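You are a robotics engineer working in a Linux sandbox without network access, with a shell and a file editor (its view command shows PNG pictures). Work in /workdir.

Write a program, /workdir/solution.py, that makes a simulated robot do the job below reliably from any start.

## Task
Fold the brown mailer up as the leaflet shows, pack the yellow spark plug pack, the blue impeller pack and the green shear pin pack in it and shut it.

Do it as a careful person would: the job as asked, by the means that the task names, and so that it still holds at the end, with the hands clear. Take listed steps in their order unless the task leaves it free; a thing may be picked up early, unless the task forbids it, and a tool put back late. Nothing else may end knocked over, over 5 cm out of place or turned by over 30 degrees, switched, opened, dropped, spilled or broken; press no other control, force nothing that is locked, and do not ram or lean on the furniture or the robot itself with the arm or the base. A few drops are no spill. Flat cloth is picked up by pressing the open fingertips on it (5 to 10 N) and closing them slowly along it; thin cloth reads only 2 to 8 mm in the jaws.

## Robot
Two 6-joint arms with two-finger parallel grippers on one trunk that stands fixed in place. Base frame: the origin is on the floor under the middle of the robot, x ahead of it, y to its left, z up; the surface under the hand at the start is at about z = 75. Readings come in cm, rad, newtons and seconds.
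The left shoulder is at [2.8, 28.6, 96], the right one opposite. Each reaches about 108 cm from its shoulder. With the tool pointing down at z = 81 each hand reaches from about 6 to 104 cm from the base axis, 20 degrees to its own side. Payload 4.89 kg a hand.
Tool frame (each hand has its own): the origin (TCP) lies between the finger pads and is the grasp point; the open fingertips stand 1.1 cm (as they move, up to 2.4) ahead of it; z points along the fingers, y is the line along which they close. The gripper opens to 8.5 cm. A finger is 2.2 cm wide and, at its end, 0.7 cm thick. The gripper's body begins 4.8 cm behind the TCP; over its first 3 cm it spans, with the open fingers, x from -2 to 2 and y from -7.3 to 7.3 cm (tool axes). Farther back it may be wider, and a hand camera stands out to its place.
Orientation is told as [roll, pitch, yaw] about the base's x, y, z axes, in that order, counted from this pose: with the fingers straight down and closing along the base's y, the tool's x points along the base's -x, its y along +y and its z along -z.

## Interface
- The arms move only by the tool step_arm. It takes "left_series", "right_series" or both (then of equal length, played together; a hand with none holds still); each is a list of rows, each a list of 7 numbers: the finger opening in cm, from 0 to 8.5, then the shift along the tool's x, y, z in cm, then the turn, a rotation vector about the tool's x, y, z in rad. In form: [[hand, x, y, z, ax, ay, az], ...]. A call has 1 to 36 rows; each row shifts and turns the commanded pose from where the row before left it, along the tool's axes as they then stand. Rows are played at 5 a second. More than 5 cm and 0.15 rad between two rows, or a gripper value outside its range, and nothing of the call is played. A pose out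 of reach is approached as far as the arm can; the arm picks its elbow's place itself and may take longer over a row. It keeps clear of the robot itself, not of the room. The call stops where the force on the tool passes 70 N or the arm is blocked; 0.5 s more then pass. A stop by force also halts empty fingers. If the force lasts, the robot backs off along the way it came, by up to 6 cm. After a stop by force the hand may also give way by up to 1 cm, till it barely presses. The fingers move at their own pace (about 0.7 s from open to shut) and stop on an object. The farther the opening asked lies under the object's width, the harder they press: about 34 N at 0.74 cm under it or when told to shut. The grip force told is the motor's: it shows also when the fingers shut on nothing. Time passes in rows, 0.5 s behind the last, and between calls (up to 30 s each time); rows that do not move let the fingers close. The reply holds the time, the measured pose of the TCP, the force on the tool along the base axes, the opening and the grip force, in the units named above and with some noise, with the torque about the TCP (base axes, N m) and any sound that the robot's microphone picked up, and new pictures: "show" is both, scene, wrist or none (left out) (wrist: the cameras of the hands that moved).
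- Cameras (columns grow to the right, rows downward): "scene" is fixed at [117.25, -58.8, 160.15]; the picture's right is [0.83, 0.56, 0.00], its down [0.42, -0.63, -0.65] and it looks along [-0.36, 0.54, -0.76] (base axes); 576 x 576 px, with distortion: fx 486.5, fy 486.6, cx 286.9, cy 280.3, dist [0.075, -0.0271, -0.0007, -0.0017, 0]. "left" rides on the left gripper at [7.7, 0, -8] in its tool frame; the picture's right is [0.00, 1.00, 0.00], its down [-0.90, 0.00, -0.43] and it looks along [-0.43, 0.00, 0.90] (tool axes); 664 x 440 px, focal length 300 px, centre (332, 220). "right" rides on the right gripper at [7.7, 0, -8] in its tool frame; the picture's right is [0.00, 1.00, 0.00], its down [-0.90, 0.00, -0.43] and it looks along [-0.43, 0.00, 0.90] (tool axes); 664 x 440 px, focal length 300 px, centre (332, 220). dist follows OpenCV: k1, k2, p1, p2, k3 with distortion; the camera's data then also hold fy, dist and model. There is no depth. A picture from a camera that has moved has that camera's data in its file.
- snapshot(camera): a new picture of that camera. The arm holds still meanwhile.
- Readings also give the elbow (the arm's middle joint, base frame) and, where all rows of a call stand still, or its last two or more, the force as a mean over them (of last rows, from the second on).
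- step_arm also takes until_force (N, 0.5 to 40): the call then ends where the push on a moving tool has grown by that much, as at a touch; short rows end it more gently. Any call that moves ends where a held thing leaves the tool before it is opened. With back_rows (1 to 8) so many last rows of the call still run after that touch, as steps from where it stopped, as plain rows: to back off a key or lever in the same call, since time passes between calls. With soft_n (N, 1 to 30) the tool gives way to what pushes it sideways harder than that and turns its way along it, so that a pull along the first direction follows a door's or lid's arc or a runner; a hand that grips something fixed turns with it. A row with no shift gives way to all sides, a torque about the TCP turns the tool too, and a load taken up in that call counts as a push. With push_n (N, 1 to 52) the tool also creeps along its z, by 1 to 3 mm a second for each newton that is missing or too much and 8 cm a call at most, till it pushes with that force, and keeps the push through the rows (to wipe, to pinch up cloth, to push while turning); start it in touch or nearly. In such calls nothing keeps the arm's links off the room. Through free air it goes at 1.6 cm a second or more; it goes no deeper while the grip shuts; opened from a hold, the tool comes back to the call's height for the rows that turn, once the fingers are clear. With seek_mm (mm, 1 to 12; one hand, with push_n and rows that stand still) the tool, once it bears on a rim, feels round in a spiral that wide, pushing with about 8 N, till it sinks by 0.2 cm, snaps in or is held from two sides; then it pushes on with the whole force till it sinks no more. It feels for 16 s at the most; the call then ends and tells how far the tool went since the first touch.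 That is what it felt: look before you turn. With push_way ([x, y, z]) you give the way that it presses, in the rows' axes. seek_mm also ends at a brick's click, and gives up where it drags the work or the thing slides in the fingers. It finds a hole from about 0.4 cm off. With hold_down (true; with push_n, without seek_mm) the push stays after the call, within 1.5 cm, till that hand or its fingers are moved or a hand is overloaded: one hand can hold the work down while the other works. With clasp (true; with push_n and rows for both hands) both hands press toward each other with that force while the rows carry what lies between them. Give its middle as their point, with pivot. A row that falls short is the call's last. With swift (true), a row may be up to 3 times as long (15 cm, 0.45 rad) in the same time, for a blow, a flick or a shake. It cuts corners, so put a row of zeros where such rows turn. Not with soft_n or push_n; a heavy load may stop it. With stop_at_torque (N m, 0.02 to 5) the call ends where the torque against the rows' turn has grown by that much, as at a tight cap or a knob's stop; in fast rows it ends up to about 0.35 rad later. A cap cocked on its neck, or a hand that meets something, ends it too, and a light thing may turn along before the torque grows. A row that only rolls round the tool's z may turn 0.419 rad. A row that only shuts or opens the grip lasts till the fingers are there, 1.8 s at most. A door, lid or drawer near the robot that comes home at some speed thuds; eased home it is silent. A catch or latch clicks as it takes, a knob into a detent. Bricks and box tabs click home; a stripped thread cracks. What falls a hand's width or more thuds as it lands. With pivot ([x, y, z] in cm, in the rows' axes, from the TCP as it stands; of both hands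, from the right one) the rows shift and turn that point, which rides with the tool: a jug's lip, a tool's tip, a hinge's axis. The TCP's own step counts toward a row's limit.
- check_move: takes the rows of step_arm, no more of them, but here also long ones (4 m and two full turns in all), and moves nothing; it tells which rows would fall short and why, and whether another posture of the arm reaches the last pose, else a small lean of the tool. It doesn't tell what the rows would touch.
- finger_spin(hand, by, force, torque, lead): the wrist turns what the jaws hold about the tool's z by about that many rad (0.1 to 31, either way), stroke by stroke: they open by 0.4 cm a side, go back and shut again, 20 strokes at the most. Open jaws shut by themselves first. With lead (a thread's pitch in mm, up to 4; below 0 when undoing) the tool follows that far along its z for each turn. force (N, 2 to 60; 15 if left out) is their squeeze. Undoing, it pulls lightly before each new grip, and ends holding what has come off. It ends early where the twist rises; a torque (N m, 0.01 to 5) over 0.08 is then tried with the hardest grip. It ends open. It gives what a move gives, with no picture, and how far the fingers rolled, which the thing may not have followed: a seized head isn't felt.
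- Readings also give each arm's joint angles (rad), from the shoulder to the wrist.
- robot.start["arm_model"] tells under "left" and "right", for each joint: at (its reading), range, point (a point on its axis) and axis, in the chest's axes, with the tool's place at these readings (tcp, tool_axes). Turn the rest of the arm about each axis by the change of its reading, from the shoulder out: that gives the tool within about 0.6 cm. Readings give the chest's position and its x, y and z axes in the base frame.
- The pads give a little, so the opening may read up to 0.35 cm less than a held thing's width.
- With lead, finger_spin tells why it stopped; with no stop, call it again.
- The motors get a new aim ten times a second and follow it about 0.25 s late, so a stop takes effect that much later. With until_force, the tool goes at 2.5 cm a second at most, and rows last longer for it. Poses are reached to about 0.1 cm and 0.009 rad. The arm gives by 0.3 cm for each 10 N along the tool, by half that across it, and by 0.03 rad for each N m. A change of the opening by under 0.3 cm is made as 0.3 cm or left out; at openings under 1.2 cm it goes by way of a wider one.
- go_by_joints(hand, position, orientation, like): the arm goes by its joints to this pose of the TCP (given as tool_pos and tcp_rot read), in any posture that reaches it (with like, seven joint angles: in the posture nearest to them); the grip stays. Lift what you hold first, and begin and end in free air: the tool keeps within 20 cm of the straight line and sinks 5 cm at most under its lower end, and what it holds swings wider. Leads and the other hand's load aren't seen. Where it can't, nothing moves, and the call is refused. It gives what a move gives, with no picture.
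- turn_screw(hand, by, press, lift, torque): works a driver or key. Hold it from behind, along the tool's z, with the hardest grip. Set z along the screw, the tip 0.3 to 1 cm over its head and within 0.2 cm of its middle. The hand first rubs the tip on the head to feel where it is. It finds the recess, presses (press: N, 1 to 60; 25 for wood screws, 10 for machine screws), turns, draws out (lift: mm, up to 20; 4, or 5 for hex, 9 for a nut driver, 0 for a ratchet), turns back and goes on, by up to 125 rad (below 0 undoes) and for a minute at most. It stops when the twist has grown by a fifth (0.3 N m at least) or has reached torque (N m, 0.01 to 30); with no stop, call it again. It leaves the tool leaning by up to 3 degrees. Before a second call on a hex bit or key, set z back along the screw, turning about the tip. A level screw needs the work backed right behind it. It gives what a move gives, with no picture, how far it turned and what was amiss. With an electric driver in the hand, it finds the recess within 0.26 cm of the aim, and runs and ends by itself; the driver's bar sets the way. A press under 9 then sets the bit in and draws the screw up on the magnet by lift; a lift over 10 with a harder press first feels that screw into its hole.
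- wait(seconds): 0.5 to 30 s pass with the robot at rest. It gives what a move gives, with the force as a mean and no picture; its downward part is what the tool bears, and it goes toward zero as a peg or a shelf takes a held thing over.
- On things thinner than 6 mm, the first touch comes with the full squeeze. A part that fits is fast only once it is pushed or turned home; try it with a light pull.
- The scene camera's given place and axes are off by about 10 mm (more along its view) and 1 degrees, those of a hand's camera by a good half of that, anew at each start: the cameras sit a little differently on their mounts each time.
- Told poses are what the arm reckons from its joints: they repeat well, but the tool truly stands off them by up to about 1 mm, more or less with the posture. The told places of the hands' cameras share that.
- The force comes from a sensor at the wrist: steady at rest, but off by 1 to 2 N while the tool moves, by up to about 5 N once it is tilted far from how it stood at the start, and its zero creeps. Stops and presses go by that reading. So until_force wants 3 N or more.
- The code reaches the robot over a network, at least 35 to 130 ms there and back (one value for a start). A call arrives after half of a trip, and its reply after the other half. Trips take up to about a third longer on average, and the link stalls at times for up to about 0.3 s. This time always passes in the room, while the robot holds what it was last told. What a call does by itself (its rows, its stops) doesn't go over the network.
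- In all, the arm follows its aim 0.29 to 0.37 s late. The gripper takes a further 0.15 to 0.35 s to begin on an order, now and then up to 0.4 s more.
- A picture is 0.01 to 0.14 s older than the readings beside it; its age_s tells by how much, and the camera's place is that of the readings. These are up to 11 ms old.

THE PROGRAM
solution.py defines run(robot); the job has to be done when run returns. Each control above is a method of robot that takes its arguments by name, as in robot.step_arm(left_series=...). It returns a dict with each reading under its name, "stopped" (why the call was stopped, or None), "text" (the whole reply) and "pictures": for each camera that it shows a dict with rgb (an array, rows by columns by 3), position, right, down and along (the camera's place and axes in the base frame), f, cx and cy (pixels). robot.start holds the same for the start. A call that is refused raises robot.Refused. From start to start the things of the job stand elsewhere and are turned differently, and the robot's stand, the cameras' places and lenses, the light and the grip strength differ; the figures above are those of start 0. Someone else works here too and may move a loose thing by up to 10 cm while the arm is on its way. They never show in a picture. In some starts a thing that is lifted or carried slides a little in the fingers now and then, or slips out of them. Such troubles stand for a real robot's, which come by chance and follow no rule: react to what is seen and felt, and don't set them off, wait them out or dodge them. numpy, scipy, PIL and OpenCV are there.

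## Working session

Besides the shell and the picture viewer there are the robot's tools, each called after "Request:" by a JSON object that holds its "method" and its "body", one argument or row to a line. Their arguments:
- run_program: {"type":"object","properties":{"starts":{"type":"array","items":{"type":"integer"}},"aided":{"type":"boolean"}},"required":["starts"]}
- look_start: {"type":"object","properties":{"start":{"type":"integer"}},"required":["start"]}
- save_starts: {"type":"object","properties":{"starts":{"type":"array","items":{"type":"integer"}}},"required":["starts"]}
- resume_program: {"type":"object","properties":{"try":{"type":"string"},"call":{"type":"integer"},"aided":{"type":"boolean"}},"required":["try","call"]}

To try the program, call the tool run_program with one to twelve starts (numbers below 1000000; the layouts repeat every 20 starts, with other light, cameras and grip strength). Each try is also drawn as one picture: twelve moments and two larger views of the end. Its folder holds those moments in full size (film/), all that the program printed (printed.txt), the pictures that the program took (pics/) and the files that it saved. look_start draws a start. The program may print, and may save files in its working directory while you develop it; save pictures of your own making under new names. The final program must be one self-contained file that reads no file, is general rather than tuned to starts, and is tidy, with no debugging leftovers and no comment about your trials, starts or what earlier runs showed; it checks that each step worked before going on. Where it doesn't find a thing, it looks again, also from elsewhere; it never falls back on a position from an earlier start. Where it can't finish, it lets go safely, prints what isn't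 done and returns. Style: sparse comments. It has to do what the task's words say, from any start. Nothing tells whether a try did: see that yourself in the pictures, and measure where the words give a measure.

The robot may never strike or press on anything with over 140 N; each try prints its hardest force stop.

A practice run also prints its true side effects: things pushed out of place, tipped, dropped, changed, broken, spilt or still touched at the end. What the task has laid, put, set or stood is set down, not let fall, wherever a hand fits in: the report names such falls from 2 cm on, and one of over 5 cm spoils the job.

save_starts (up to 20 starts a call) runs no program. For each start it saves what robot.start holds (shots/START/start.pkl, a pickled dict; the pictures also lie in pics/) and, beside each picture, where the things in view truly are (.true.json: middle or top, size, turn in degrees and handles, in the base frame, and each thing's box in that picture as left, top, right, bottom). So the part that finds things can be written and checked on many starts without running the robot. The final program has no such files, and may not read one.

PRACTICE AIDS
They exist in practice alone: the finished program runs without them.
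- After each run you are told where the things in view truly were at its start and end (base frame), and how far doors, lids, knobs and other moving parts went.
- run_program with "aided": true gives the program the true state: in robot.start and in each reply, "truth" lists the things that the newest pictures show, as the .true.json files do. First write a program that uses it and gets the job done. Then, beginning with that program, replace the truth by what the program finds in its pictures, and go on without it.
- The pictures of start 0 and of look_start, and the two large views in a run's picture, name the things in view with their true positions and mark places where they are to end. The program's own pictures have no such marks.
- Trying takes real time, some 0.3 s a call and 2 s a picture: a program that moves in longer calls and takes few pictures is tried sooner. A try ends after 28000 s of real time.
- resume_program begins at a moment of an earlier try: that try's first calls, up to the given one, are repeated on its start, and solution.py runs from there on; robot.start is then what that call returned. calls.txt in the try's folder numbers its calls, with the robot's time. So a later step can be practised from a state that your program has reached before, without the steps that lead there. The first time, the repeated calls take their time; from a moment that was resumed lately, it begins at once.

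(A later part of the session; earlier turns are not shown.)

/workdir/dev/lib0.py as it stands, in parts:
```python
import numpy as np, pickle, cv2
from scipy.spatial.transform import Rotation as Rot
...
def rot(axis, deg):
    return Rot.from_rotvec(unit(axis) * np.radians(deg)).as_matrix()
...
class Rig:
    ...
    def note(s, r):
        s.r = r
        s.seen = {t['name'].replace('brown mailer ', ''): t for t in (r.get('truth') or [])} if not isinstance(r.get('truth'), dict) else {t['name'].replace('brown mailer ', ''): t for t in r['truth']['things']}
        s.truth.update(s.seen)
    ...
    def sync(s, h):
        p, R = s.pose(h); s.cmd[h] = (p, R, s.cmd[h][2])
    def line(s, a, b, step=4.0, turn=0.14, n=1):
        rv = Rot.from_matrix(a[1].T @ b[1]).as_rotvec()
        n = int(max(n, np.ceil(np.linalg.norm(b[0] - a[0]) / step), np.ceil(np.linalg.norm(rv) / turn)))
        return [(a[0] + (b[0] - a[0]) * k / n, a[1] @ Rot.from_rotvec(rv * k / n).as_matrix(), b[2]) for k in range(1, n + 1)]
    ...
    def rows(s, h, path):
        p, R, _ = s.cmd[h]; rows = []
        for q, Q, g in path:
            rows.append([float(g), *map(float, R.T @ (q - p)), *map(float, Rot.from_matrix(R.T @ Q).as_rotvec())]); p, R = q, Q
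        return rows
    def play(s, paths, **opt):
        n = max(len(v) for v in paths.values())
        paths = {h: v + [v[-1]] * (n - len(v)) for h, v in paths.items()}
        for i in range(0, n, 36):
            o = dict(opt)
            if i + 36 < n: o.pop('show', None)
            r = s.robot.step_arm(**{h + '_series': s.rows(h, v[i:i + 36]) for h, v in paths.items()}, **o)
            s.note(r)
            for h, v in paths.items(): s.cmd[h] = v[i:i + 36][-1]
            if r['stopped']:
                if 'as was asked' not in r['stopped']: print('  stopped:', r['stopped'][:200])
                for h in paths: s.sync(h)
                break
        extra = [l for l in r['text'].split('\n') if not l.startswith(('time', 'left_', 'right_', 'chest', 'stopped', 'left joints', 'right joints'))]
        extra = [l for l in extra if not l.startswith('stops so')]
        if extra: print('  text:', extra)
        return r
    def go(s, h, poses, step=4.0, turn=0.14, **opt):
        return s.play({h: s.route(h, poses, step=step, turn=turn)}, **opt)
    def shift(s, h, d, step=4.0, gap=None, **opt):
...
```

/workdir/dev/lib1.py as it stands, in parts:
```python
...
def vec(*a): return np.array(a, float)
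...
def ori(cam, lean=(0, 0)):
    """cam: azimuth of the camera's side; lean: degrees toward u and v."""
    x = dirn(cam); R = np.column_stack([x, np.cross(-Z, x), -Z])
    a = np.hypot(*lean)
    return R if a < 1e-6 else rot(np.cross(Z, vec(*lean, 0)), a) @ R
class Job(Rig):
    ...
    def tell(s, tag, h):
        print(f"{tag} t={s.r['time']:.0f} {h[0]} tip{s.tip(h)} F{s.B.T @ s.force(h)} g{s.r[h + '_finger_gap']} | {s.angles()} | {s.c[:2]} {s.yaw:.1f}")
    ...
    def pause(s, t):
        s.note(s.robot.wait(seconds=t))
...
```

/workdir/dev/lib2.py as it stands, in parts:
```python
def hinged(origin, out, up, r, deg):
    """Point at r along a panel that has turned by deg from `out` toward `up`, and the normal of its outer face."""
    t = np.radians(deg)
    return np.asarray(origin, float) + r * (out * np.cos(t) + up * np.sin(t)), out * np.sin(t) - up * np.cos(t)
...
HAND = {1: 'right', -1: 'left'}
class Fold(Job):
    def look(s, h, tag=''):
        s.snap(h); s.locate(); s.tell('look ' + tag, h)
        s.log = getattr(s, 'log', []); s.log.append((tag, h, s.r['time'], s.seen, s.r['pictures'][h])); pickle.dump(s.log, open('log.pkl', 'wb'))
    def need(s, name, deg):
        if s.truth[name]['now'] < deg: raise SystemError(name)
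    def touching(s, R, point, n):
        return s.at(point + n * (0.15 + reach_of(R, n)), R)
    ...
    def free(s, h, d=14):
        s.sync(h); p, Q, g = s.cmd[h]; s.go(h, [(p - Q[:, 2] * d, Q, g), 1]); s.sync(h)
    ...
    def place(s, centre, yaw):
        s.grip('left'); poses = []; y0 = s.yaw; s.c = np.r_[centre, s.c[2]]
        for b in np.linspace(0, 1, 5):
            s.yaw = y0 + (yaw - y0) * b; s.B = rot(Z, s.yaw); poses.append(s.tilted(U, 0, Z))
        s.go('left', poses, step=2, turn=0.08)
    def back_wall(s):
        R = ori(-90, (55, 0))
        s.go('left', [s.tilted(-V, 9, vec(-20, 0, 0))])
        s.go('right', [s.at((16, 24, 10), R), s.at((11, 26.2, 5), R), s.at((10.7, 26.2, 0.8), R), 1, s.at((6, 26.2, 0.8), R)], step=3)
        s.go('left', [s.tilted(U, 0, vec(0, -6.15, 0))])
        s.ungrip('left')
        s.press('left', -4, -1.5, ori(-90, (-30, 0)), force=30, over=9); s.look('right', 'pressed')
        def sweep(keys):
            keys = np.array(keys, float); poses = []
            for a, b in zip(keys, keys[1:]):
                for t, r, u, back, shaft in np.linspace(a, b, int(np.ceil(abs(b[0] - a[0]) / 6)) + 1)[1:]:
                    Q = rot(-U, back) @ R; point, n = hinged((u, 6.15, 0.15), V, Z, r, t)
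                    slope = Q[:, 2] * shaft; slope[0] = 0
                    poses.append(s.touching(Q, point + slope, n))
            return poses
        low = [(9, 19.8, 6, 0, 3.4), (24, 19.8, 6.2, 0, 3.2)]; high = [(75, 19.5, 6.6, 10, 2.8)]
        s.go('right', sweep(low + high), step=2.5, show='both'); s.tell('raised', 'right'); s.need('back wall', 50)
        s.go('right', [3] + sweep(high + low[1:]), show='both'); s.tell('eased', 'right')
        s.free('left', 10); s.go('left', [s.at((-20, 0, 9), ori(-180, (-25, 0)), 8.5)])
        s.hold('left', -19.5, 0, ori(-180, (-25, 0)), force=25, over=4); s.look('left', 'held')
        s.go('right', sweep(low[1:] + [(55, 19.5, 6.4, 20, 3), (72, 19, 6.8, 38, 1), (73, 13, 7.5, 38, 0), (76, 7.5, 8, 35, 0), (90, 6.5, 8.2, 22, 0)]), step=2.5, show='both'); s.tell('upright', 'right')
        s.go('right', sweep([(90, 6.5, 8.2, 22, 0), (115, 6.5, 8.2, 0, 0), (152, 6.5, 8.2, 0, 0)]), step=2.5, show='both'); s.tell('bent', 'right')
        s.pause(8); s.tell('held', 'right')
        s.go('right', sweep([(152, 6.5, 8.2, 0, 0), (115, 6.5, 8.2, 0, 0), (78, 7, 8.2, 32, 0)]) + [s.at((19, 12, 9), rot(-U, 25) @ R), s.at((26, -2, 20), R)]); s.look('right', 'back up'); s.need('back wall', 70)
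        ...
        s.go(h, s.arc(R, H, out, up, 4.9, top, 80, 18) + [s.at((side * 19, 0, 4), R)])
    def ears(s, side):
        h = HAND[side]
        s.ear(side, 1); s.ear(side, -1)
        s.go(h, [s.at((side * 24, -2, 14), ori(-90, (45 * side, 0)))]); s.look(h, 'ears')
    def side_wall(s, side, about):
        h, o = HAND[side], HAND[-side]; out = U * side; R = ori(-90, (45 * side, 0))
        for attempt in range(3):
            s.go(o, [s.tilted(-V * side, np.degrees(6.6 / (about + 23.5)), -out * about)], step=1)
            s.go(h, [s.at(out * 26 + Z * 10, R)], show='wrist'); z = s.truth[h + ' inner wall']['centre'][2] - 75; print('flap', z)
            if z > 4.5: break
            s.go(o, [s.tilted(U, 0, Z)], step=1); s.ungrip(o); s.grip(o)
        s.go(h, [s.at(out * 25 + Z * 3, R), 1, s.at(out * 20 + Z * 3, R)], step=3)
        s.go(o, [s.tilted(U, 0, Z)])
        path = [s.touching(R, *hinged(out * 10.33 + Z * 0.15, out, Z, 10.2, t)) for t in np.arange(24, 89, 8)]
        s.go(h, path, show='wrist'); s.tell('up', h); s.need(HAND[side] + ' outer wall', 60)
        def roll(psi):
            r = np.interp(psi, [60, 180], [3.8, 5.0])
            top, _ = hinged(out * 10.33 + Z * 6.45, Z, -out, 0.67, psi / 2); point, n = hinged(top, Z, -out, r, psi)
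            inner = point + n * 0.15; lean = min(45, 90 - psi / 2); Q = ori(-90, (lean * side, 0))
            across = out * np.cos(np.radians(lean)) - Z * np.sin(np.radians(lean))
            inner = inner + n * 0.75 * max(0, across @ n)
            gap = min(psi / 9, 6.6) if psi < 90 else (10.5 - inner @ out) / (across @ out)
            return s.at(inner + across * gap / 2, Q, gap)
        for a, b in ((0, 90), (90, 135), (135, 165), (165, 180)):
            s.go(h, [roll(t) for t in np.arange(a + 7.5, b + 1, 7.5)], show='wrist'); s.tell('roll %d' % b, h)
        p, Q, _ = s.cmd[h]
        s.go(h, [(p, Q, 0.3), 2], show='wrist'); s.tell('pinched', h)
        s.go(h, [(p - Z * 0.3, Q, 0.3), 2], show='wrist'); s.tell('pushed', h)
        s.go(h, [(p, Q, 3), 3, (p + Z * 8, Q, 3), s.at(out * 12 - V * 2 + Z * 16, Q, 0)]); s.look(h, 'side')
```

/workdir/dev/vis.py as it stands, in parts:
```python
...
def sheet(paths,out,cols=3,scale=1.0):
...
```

```bash
cd /workdir
python3 - <<'EOF'
s=open('dev/lib0.py').read()
a=s.index("    def play("); b=s.index("        extra = [l")
s=s[:a]+'''    def play(s, paths, **opt):
        n = max(len(v) for v in paths.values())
        paths = {h: v + [v[-1]] * (n - len(v)) for h, v in paths.items()}
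        i = 0
        while i < n:
            o = dict(opt)
            if i + 36 < n: o.pop('show', None)
            r = s.robot.step_arm(**{h + '_series': s.rows(h, v[i:i + 36]) for h, v in paths.items()}, **o)
            s.note(r)
            for h, v in paths.items(): s.cmd[h] = v[i:i + 36][-1]
            if r['stopped']:
                if 'as was asked' not in r['stopped']: print('  stopped:', r['stopped'][:200])
                for h in paths: s.sync(h)
                if 'held thing left' not in r['stopped']: break
                i += int(re.search(r'row (\\d+)', r['stopped']).group(1)) - 1
                paths = {h: s.line(s.cmd[h], v[i]) + v[i + 1:] for h, v in paths.items()}
                return s.play(paths, **opt)
            i += 36
'''+s[b:]
s=s.replace("import numpy as np, pickle, cv2","import numpy as np, pickle, cv2, re")
open('dev/lib0.py','w').write(s)
s=open('dev/lib2.py').read()
a=s.index("        s.go('right', sweep([(90, 6.5, 8.2, 22, 0), (115"); b=s.index("    def ears(")
s=s[:a]+'''        s.overbend()
    def overbend(s):
        R = ori(-90, (55, 0)); sweep = s.sweep
        s.go('right', sweep([(90, 6.5, 8.2, 22, 0), (115, 6.5, 8.2, 0, 0), (140, 6.5, 8.2, 0, 0)]) + sweep([(140, 6.5, 8.2, 0, 0), (161, 6.5, 8.2, 0, 0)], 2), step=2.5, show='both'); s.tell('bent', 'right')
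        s.pause(8); s.tell('held', 'right')
        s.go('right', sweep([(161, 6.5, 8.2, 0, 0), (115, 6.5, 8.2, 0, 0), (81, 7, 8.2, 28, 0)]) + [s.at((19, 12, 9), rot(-U, 25) @ R), s.at((26, -2, 20), R)]); s.look('right', 'back up'); s.need('back wall', 70)
    def sweep(s, keys, step=6):
        keys = np.array(keys, float); poses = []; R = ori(-90, (55, 0))
        for a, b in zip(keys, keys[1:]):
            for t, r, u, back, shaft in np.linspace(a, b, int(np.ceil(abs(b[0] - a[0]) / step)) + 1)[1:]:
                Q = rot(-U, back) @ R; point, n = hinged((u, 6.15, 0.15), V, Z, r, t)
                slope = Q[:, 2] * shaft; slope[0] = 0
                poses.append(s.touching(Q, point + slope, n))
        return poses
    def ear(s, side, sv, top=152):
        h = HAND[side]; R = rot(Z, -8 * side * sv) @ ori(-90, (55 * side, 0))
        out, up = U * side, -V * sv
        def at(t, z): return s.touching(R, *hinged((10 * side, 6.15 * sv, z), out, up, 4.9, t))
        s.go(h, [s.at((side * 19, sv * 9.8, 6), R), s.at((side * 15, sv * 9.8, 3), R), 1] + [at(t, np.interp(t, [50, top], [3, 1.7])) for t in np.linspace(-10, top, 17)], step=3, show='wrist'); s.tell('bent', h)
        s.pause(6); s.tell('held', h)
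        s.go(h, [at(t, np.interp(t, [90, top], [1.0, 1.7])) for t in np.linspace(top, 78, 7)] + [s.at((side * 15, 0, 4), R), s.at((side * 19, 0, 6), R)]); s.tell('off', h)
'''+s[b:]
a=s.index("        def sweep(keys):"); b=s.index("        low = [(9, 19.8")
s=s[:a]+"        sweep = s.sweep\n"+s[b:]
open('dev/lib2.py','w').write(s)
EOF
cat > dev/e16.py <<'EOF'
def run(robot):
    g = Fold(robot); g.c = vec(46.9, 19.89, 75); g.yaw = -86; g.B = rot(Z, -86)
    g.cmd['right'] = g.sweep([(84, 6.5, 8.2, 22, 0), (90, 6.5, 8.2, 22, 0)])[-1]
    try:
        g.overbend()
        g.free('left', 10); g.place(g.c[:2], -90); g.ears(1); g.side_wall(1, 20)
    except SystemError as e: print('failed', e)
EOF
cat dev/lib0.py dev/lib1.py dev/lib2.py dev/e16.py > solution.py
```

```text
(no output)
```

Request:
{"method": "resume_program", "body": {
  "try": "runs/029_start2",
  "call": 35,
  "aided": true
}}

```text
start 2: the program ran to its end; ended at 173 s after 31 calls; force stops 0; side effects: spares front is still touched; picture: runs/033_start2/film.png
truly, at the start (base frame, cm): brown mailer middle [46.3, 17.7, 75.1], turned -74.0 degrees; yellow spark plug pack middle [59.5, -17.5, 77.1], turned -91.0 degrees; brown mailer inside top [46.6, 17.8, 75.3], turned -74.0 degrees; blue impeller pack middle [52.5, -17.4, 77.2], turned -91.0 degrees; green shear pin pack middle [44.5, -17.2, 76.9], turned -91.0 degrees; brown mailer lid middle [64.0, 22.9, 75.1], turned to -0.0 degrees (shut 90.0, open 0.0); brown mailer tuck flap middle [72.4, 25.4, 75.1], turned to -0.0 degrees (shut 90.0, open 0.0); spares board middle [51.0, -17.3, 75.4], turned -91.0 degrees; mailer leaflet middle [91.1, 19.5, 88.3], turned -93.0 degrees; brown mailer right lid wing middle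 [67.3, 11.9, 75.1], turned to 0.0 degrees (shut 90.0, open 0.0); brown mailer left lid wing middle [60.8, 34.0, 75.1], turned to 0.0 degrees (shut 90.0, open 0.0); brown mailer back wall middle [55.2, 20.3, 75.1], turned to -0.0 degrees (shut 90.0, open 0.0); used spark plug middle [62.4, -49.5, 79.4], turned 180.0 degrees; used spark plug middle [66.0, -49.5, 79.4], turned 180.0 degrees; brown mailer right back ear middle [58.6, 8.1, 75.1], turned to 0.0 degrees (shut 90.0, open 0.0); brown mailer left back ear middle [51.5, 32.5, 75.1], turned to 0.0 degrees (shut 90.0, open 0.0)
truly, at the end (base frame, cm): brown mailer middle [46.4, 20.0, 75.2], turned -90.0 degrees; yellow spark plug pack middle [59.5, -17.5, 77.1], turned -91.0 degrees; brown mailer inside top [46.8, 20.0, 75.4], turned -90.0 degrees; blue impeller pack middle [52.5, -17.4, 77.2], turned -91.0 degrees; green shear pin pack middle [44.5, -17.2, 76.9], turned -91.0 degrees; brown mailer front wall middle [40.2, 20.0, 78.4], turned to 89.5 degrees (shut 90.0, open 0.0); brown mailer left front ear middle [39.8, 32.7, 78.3], turned to -8.2 degrees (shut 90.0, open 0.0); brown mailer right inner wall middle [46.4, 8.7, 82.1], turned to 48.7 degrees (shut 90.0, open 0.0); brown mailer left outer wall middle [46.4, 33.5, 75.2], turned to 0.4 degrees (shut 90.0, open 0.0); brown mailer right lid wing middle [55.1, 8.5, 87.3], turned to 1.1 degrees (shut 90.0, open 0.0); brown mailer back wall middle [53.2, 20.0, 78.3], turned to 77.9 degrees (shut 90.0, open 0.0); brown mailer left wall top middle [46.4, 37.0, 75.2], turned to 1.2 degrees (shut 90.0, open 0.0); brown mailer right front ear middle [43.0, 10.0, 78.3], turned to 88.1 degrees (shut 90.0, open 0.0); brown mailer right outer wall middle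 [46.4, 7.7, 77.7], turned to 50.9 degrees (shut 90.0, open 0.0); brown mailer left back ear middle [54.2, 32.5, 77.9], turned to -23.6 degrees (shut 90.0, open 0.0); brown mailer lid middle [55.2, 20.0, 87.2], turned to 0.1 degrees (shut 90.0, open 0.0)
truly, parts that move: brown mailer lid turns from 90 (shut) to 0 (open) degrees: -0 at the start, -0 to 9.7 on the way, 0.1 at the end; brown mailer tuck flap turns from 90 (shut) to 0 (open) degrees: -0 at the start, -0.1 to -0 on the way, -0.1 at the end; brown mailer right lid wing turns from 90 (shut) to 0 (open) degrees: 0 at the start, 0 to 5.3 on the way, 1.1 at the end; brown mailer left lid wing turns from 90 (shut) to 0 (open) degrees: 0 at the start, 0 to 1.2 on the way, 1.1 at the end; brown mailer back wall turns from 90 (shut) to 0 (open) degrees: -0 at the start, -0 to 154 on the way, 77.9 at the end; brown mailer right back ear turns from 90 (shut) to 0 (open) degrees: 0 at the start, -52.2 to 0.1 on the way, -39.4 at the end; brown mailer left back ear turns from 90 (shut) to 0 (open) degrees: 0 at the start, -51.8 to 0.3 on the way, -23.6 at the end; brown mailer front wall turns from 90 (shut) to 0 (open) degrees: 89.9 at the start, 83.3 to 95.4 on the way, 89.5 at the end
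=1 lid=1 Rbackear=-27 Rfrontear=150 Rlidwing=1 | [46.55 19.9 ] -90.0
off t=142 r tip[19.11 -0.17  6.1 ] F[ 2.9 -0.4  1.6] g0.0 | backwall=86 frontwall=90 Lbackear=-26 Lfrontear=-8 Llidwing=1 lid=1 Rbackear=-27 Rfrontear=88 Rlidwing=1 | [46.55 19.9 ] -90.0
look ears t=144 r tip[24.18 -2.   14.1 ] F[ 1.4 -0.5  1. ] g0.0 | backwall=85 frontwall=90 Lbackear=-26 Lfrontear=-8 Linnerwall=0 Llidwing=1 Lwalltop=-0 lid=1 Rfrontear=88 | [46.48 19.97] -90.0
flap 5.900000000000006
up t=152 r tip[11.47 -0.18 10.38] F[ 3.5 -0.1  0.7] g0.0 | backwall=84 frontwall=90 Lfrontear=-8 Louterwall=1 Lwalltop=1 lid=1 Rbackear=-39 Rfrontear=89 Rinnerwall=8 Rlidwing=1 Routerwall=80 Rwalltop=9 | [46.48 19.97] -90.0
roll 90 t=155 r tip[ 8.23 -0.16  4.87] F[ 2.6 -0.2  3.2] g6.63 | backwall=79 frontwall=91 Lfrontear=-8 Louterwall=1 Lwalltop=1 lid=1 Rbackear=-40 Rfrontear=89 Rinnerwall=12 Rlidwing=1 Routerwall=86 Rwalltop=76 | [46.48 19.97] -90.0
  stopped: stopped in row 6 (right hand): the held thing left the tool; the commanded pose is now the measured one
roll 135 t=159 r tip[ 8.45 -0.    2.86] F[-0.8 -1.7  2.1] g4.59 | backwall=78 frontwall=91 Lfrontear=-8 Louterwall=1 Lwalltop=1 lid=1 Rbackear=-40 Rfrontear=89 Rinnerwall=46 Rlidwing=1 Routerwall=87 Rwalltop=87 | [46.48 19.97] -90.0
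  stopped: stopped in row 4 (right hand): the held thing left the tool; the commanded pose is now the measured one
roll 165 t=163 r tip[ 9.31 -0.05  1.74] F[-2.7 -0.2  1.4] g2.48 | backwall=76 frontwall=91 Lbackear=-24 Lfrontear=-8 Louterwall=1 Rbackear=-40 Rfrontear=90 Rinnerwall=66 Rlidwing=1 Routerwall=89 Rwalltop=96 | [46.48 19.97] -90.0
roll 180 t=165 r tip[9.68 0.02 1.89] F[-5.9 -1.7  7.8] g2.11 | backwall=76 frontwall=91 Lbackear=-24 Lfrontear=-8 Louterwall=1 Rbackear=-40 Rfrontear=90 Rinnerwall=80 Rlidwing=1 Routerwall=89 Rwalltop=86 | [46.48 19.97] -90.0
pinched t=167 r tip[9.75 0.02 1.9 ] F[-4.8 -1.5  8. ] g1.89 | backwall=76 frontwall=91 Lbackear=-24 Lfrontear=-8 Louterwall=1 Rbackear=-40 Rfrontear=90 Rinnerwall=89 Rlidwing=1 Routerwall=89 Rwalltop=80 | [46.48 19.97] -90.0
pushed t=168 r tip[9.75 0.05 1.89] F[-3.2 -1.2 13.6] g1.83 | backwall=76 frontwall=91 Lbackear=-24 Lfrontear=-8 Louterwall=1 Rbackear=-39 Rfrontear=90 Rinnerwall=91 Rlidwing=1 Routerwall=89 Rwalltop=78 | [46.48 19.97] -90.0
look side t=172 r tip[12.06 -1.88 15.95] F[ 0.2  0.4 -0.4] g0.0 | backwall=78 frontwall=90 Lbackear=-24 Lfrontear=-8 Linnerwall=1 Rfrontear=88 Rinnerwall=49 Rlidwing=1 Routerwall=51 | [46.38 20.02] -90.0
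```

```bash
cd /workdir; head -10 runs/033_start2/printed.txt; ls runs/033_start2/pics | grep png | tr '\n' ' '; cat runs/033_start2/calls.txt | tail -32 | tr '\n' ';'; python3 -c "
import sys; sys.path.insert(0,'dev')
from vis import *
import glob
p=sorted(glob.glob('runs/033_start2/pics/*right.png'))
sheet(p[-12:-9]+p[-6:-3],'v/s.png',3,0.8)"
```

```text
bent t=90 r tip[8.27 0.61 4.35] F[-0.54 12.37 23.2 ] g0.0 | backwall=147 Lbackear=-21 Lfrontear=-8 Linnerwall=1 Llidwing=1 Rbackear=-21 Rfrontear=-8 Rlidwing=5 | [46.9  19.89] -86.0
held t=99 r tip[8.24 0.26 3.74] F[ 0.88  3.95 10.6 ] g0.0 | backwall=154 Lbackear=-52 Lfrontear=-8 Linnerwall=1 Llidwing=1 Rbackear=-52 Rfrontear=-8 Rlidwing=1 | [46.9  19.89] -86.0
look back up t=104 r tip[26.2  -1.25 20.09] F[ 2.17 -0.61  1.  ] g0.0 | backwall=92 frontwall=83 Lbackear=-26 Lfrontear=-8 Linnerwall=1 Llidwing=1 Lwalltop=-1 lid=1 Rlidwing=1 | [46.55 19.9 ] -87.1
gripped t=110 l tip[-4.47 -6.32  3.33] F[ 0.22  0.49 -0.9 ] g0.28 | backwall=90 frontwall=90 Lbackear=-26 Lfrontear=-8 Linnerwall=0 Llidwing=1 Lwalltop=-0 lid=1 Rfrontear=-8 Rlidwing=1 | [46.55 19.9 ] -87.1
bent t=118 r tip[6.29 2.53 1.81] F[ 1.6 -0.4  1.7] g0.0 | backwall=88 frontwall=90 Lbackear=-26 Lfrontear=-8 Lwalltop=-0 lid=1 Rbackear=-27 Rfrontear=-8 Rlidwing=1 | [46.55 19.9 ] -90.0
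held t=124 r tip[6.3  2.55 1.81] F[ 1.7 -0.8  1.2] g0.0 | backwall=87 frontwall=90 Lbackear=-26 Lfrontear=-8 Lwalltop=-0 lid=1 Rbackear=-27 Rfrontear=-8 Rlidwing=1 | [46.55 19.9 ] -90.0
off t=127 r tip[19.04 -0.15  6.06] F[ 1.7 -0.4  1.1] g0.0 | backwall=87 frontwall=90 Lbackear=-26 Lfrontear=-8 Lwalltop=-0 lid=1 Rbackear=-27 Rfrontear=-8 Rlidwing=1 | [46.55 19.9 ] -90.0
bent t=133 r tip[ 6.42 -2.93  1.82] F[3.4 0.1 2.2] g0.0 | backwall=86 frontwall=90 Lbackear=-26 Lfrontear=-8 Llidwing=1 lid=1 Rbackear=-27 Rfrontear=150 Rlidwing=1 | [46.55 19.9 ] -90.0
held t=139 r tip[ 6.43 -2.92  1.81] F[ 3.3 -0.   1.9] g0.0 | backwall=86 frontwall=90 Lbackear=-26 Lfrontear=-8 Llidwing=1 lid=1 Rbackear=-27 Rfrontear=150 Rlidwing=1 | [46.55 19.9 ] -90.0
off t=142 r tip[19.11 -0.17  6.1 ] F[ 2.9 -0.4  1.6] g0.0 | backwall=86 frontwall=90 Lbackear=-26 Lfrontear=-8 Llidwing=1 lid=1 Rbackear=-27 Rfrontear=88 Rlidwing=1 | [46.55 19.9 ] -90.0
050_right.png 050_scene.png 051_right.png 051_scene.png 056_right.png 062_right.png 067_right.png 073_right.png 075_right.png 078_right.png 080_right.png 081_right.png 082_right.png 083_right.png 085_right.png 086_right.png 087_right.png 088_right.png 091_right.png 35 85.1 s step_arm;36 90.1 s step_arm;37 98.7 s wait;38 104.0 s step_arm;39 104.1 s snapshot;40 105.7 s step_arm;41 108.0 s step_arm;42 109.8 s step_arm;43 111.5 s step_arm;44 117.7 s step_arm;45 124.3 s wait;46 127.2 s step_arm;47 132.8 s step_arm;48 139.4 s wait;49 142.3 s step_arm;50 143.9 s step_arm;51 144.1 s snapshot;52 145.5 s step_arm;53 146.7 s step_arm;54 148.6 s step_arm;55 149.7 s step_arm;56 152.3 s step_arm;57 155.4 s step_arm;58 157.6 s step_arm;59 158.6 s step_arm;60 162.5 s step_arm;61 163.4 s step_arm;62 165.4 s step_arm;63 166.8 s step_arm;64 168.2 s step_arm;65 172.5 s step_arm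;66 172.6 s snapshot;
```

View /workdir/v/s.png

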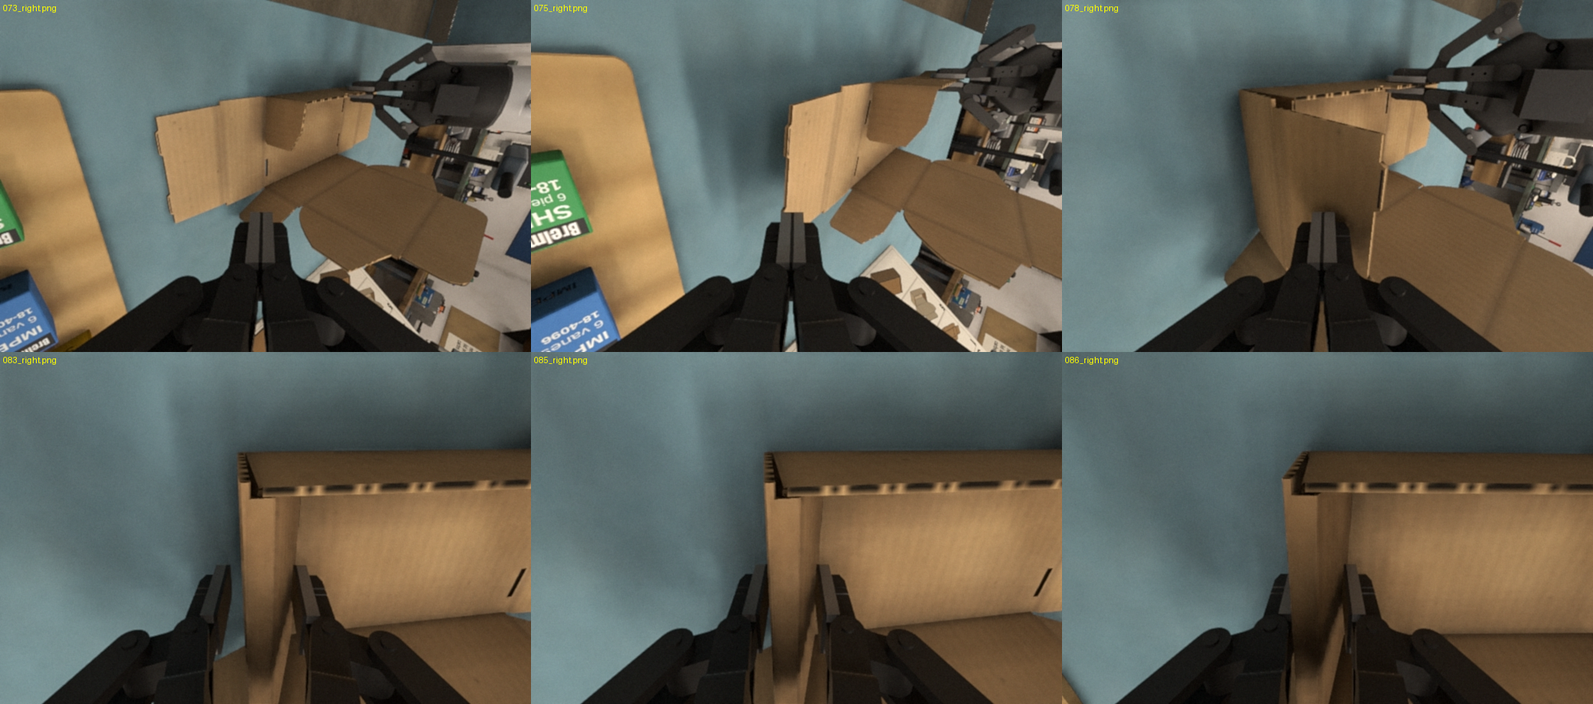

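```bash
cd /workdir
python3 - <<'EOF'
s=open('dev/lib2.py').read()
s=s.replace("161, 6.5","158, 6.5")
s=s.replace("[s.at((side * 19, sv * 9.8, 6), R), s.at((side * 15, sv * 9.8, 3), R), 1] + [at(t, np.interp(t, [50, top], [3, 1.7])) for t in np.linspace(-10, top, 17)]","[s.at((side * 19, sv * 11, 6), R), at(-40, 3), 1] + [at(t, np.interp(t, [50, top], [3, 1.7])) for t in np.linspace(-28, top, 17)]")
s=s.replace("s.ear(side, 1); s.ear(side, -1)","s.ear(side, -1); s.ear(side, 1)")
s=s.replace("r = np.interp(psi, [60, 180], [3.8, 5.0])","r = np.interp(psi, [110, 170], [4.4, 4.0])")
s=s.replace("""        s.go(h, [(p - Z * 0.3, Q, 0.3), 2], show='wrist'); s.tell('pushed', h)
""","""        for d in (0.5, 1.0, 1.4):
            r = s.go(h, [(p - Z * d, Q, 0.3), 2], step=0.25, show='wrist'); s.tell('pushed', h)
""")
s=s.replace("for a, b in ((0, 90), (90, 135), (135, 165), (165, 180)):","for a, b in ((0, 90), (90, 150), (150, 180)):")
open('dev/lib2.py','w').write(s)
EOF
cat dev/lib0.py dev/lib1.py dev/lib2.py dev/e16.py > solution.py
```

```text
(no output)
```

Request:
{"method": "resume_program", "body": {
  "try": "runs/029_start2",
  "call": 35,
  "aided": true
}}

```text
start 2: the program ran to its end; ended at 171 s after 31 calls; force stops 0; side effects: spares front is still touched; picture: runs/034_start2/film.png
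truly, at the start (base frame, cm): brown mailer middle [46.3, 17.7, 75.1], turned -74.0 degrees; yellow spark plug pack middle [59.5, -17.5, 77.1], turned -91.0 degrees; brown mailer inside top [46.6, 17.8, 75.3], turned -74.0 degrees; blue impeller pack middle [52.5, -17.4, 77.2], turned -91.0 degrees; green shear pin pack middle [44.5, -17.2, 76.9], turned -91.0 degrees; brown mailer lid middle [64.0, 22.9, 75.1], turned to -0.0 degrees (shut 90.0, open 0.0); brown mailer tuck flap middle [72.4, 25.4, 75.1], turned to -0.0 degrees (shut 90.0, open 0.0); spares board middle [51.0, -17.3, 75.4], turned -91.0 degrees; mailer leaflet middle [91.1, 19.5, 88.3], turned -93.0 degrees; brown mailer right lid wing middle [67.3, 11.9, 75.1], turned to 0.0 degrees (shut 90.0, open 0.0); brown mailer left lid wing middle [60.8, 34.0, 75.1], turned to 0.0 degrees (shut 90.0, open 0.0); brown mailer back wall middle [55.2, 20.3, 75.1], turned to -0.0 degrees (shut 90.0, open 0.0); used spark plug middle [62.4, -49.5, 79.4], turned 180.0 degrees; used spark plug middle [66.0, -49.5, 79.4], turned 180.0 degrees; brown mailer right back ear middle [58.6, 8.1, 75.1], turned to 0.0 degrees (shut 90.0, open 0.0); brown mailer left back ear middle [51.5, 32.5, 75.1], turned to 0.0 degrees (shut 90.0, open 0.0)
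truly, at the end (base frame, cm): brown mailer middle [46.3, 19.9, 75.2], turned -90.0 degrees; yellow spark plug pack middle [59.5, -17.5, 77.1], turned -91.0 degrees; brown mailer inside top [46.7, 19.9, 75.3], turned -90.0 degrees; blue impeller pack middle [52.5, -17.4, 77.2], turned -91.0 degrees; green shear pin pack middle [44.5, -17.2, 76.9], turned -91.0 degrees; brown mailer front wall middle [40.1, 19.9, 78.4], turned to 89.4 degrees (shut 90.0, open 0.0); brown mailer left front ear middle [39.8, 32.6, 78.3], turned to -8.2 degrees (shut 90.0, open 0.0); brown mailer right lid wing middle [53.6, 8.3, 87.5], turned to 1.4 degrees (shut 90.0, open 0.0); brown mailer right inner wall middle [46.3, 8.2, 82.5], turned to 39.8 degrees (shut 90.0, open 0.0); brown mailer left outer wall middle [46.3, 33.4, 75.2], turned to 0.5 degrees (shut 90.0, open 0.0); brown mailer right wall top middle [46.3, 5.6, 80.4], turned to 54.1 degrees (shut 90.0, open 0.0); brown mailer back wall middle [52.8, 19.9, 78.3], turned to 84.4 degrees (shut 90.0, open 0.0); brown mailer left wall top middle [46.3, 36.9, 75.3], turned to 1.2 degrees (shut 90.0, open 0.0); brown mailer right front ear middle [42.9, 9.8, 78.3], turned to 88.0 degrees (shut 90.0, open 0.0); brown mailer left back ear middle [53.6, 32.5, 78.1], turned to -18.2 degrees (shut 90.0, open 0.0); brown mailer right outer wall middle [46.3, 7.5, 77.6], turned to 50.4 degrees (shut 90.0, open 0.0)
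truly, parts that move: brown mailer lid turns from 90 (shut) to 0 (open) degrees: -0 at the start, -0 to 2.1 on the way, 0.8 at the end; brown mailer tuck flap turns from 90 (shut) to 0 (open) degrees: -0 at the start, -0.1 to -0 on the way, -0.1 at the end; brown mailer right lid wing turns from 90 (shut) to 0 (open) degrees: 0 at the start, 0 to 4.1 on the way, 1.4 at the end; brown mailer left lid wing turns from 90 (shut) to 0 (open) degrees: 0 at the start, 0 to 1.1 on the way, 1.1 at the end; brown mailer back wall turns from 90 (shut) to 0 (open) degrees: -0 at the start, -0 to 151.3 on the way, 84.4 at the end; brown mailer right back ear turns from 90 (shut) to 0 (open) degrees: 0 at the start, -41.4 to 147.9 on the way, 89.4 at the end; brown mailer left back ear turns from 90 (shut) to 0 (open) degrees: 0 at the start, -41.4 to 0.2 on the way, -18.2 at the end; brown mailer left inner wall turns from 90 (shut) to 0 (open) degrees: 0.7 at the start, 0.5 to 0.7 on the way, 0.5 at the end
twall=90 Lbackear=-20 Lfrontear=-8 Lwalltop=-0 Rbackear=86 Rfrontear=88 Rlidwing=1 | [46.55 19.9 ] -90.0
look ears t=143 r tip[24.13 -1.98 14.01] F[1.4 0.1 0.9] g0.0 | backwall=85 frontwall=90 Lbackear=-20 Lfrontear=-8 Linnerwall=0 Llidwing=1 Lwalltop=-0 lid=1 Rfrontear=88 | [46.42 19.89] -90.0
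flap 5.700000000000003
up t=152 r tip[11.37 -0.12 10.34] F[ 2.8 -0.4  0.6] g0.0 | backwall=84 frontwall=90 Lfrontear=-8 Louterwall=1 Lwalltop=1 lid=1 Rbackear=88 Rfrontear=89 Rinnerwall=5 Rlidwing=1 Routerwall=83 Rwalltop=6 | [46.42 19.89] -90.0
roll 90 t=156 r tip[ 8.07 -0.17  4.63] F[ 1.7 -0.5  3.8] g7.19 | backwall=84 frontwall=90 Lfrontear=-8 Louterwall=1 Lwalltop=1 lid=1 Rbackear=90 Rfrontear=90 Rinnerwall=12 Rlidwing=1 Routerwall=90 Rwalltop=72 | [46.42 19.89] -90.0
  stopped: stopped in row 8 (right hand): the held thing left the tool; the commanded pose is now the measured one
roll 150 t=159 r tip[ 8.95 -0.08  2.75] F[ 0.2 -1.   2.4] g3.16 | backwall=85 frontwall=90 Lfrontear=-8 Louterwall=1 Lwalltop=1 lid=1 Rbackear=90 Rfrontear=90 Rinnerwall=54 Rlidwing=1 Routerwall=90 Rwalltop=93 | [46.42 19.89] -90.0
roll 180 t=160 r tip[ 9.69 -0.03  2.73] F[-6.1 -1.9  4.8] g2.08 | backwall=85 frontwall=90 Lfrontear=-8 Louterwall=1 Lwalltop=1 lid=1 Rbackear=89 Rfrontear=90 Rinnerwall=68 Rlidwing=1 Routerwall=89 Rwalltop=94 | [46.42 19.89] -90.0
pinched t=162 r tip[ 9.71 -0.03  2.74] F[-6.1 -1.1  4.9] g2.08 | backwall=85 frontwall=90 Lfrontear=-8 Louterwall=1 Lwalltop=1 lid=1 Rbackear=89 Rfrontear=90 Rinnerwall=69 Rlidwing=1 Routerwall=89 Rwalltop=94 | [46.42 19.89] -90.0
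pushed t=163 r tip[ 9.72 -0.03  2.72] F[-4.8 -4.7 15. ] g2.05 | backwall=85 frontwall=90 Lfrontear=-8 Louterwall=1 Lwalltop=1 lid=1 Rbackear=89 Rfrontear=90 Rinnerwall=70 Rlidwing=1 Routerwall=89 Rwalltop=93 | [46.42 19.89] -90.0
pushed t=165 r tip[ 9.72 -0.02  2.72] F[-1.7 -6.9 26.4] g2.05 | backwall=85 frontwall=89 Lfrontear=-8 Louterwall=1 Lwalltop=1 lid=1 Rbackear=89 Rfrontear=90 Rinnerwall=70 Rlidwing=1 Routerwall=89 Rwalltop=93 | [46.42 19.89] -90.0
pushed t=166 r tip[ 9.71 -0.01  2.71] F[ 3.  -8.9 36.1] g2.05 | backwall=85 frontwall=89 Lfrontear=-8 Louterwall=1 Lwalltop=1 lid=1 Rbackear=89 Rfrontear=90 Rinnerwall=71 Rlidwing=1 Routerwall=89 Rwalltop=92 | [46.42 19.89] -90.0
look side t=171 r tip[12.04 -1.88 15.98] F[-0.   0.2  0.1] g0.0 | backwall=84 frontwall=89 Lbackear=-18 Lfrontear=-8 Louterwall=0 Lwalltop=1 Rfrontear=88 Rinnerwall=40 Rlidwing=1 Routerwall=50 Rwalltop=54 | [46.28 19.9 ] -90.0
```

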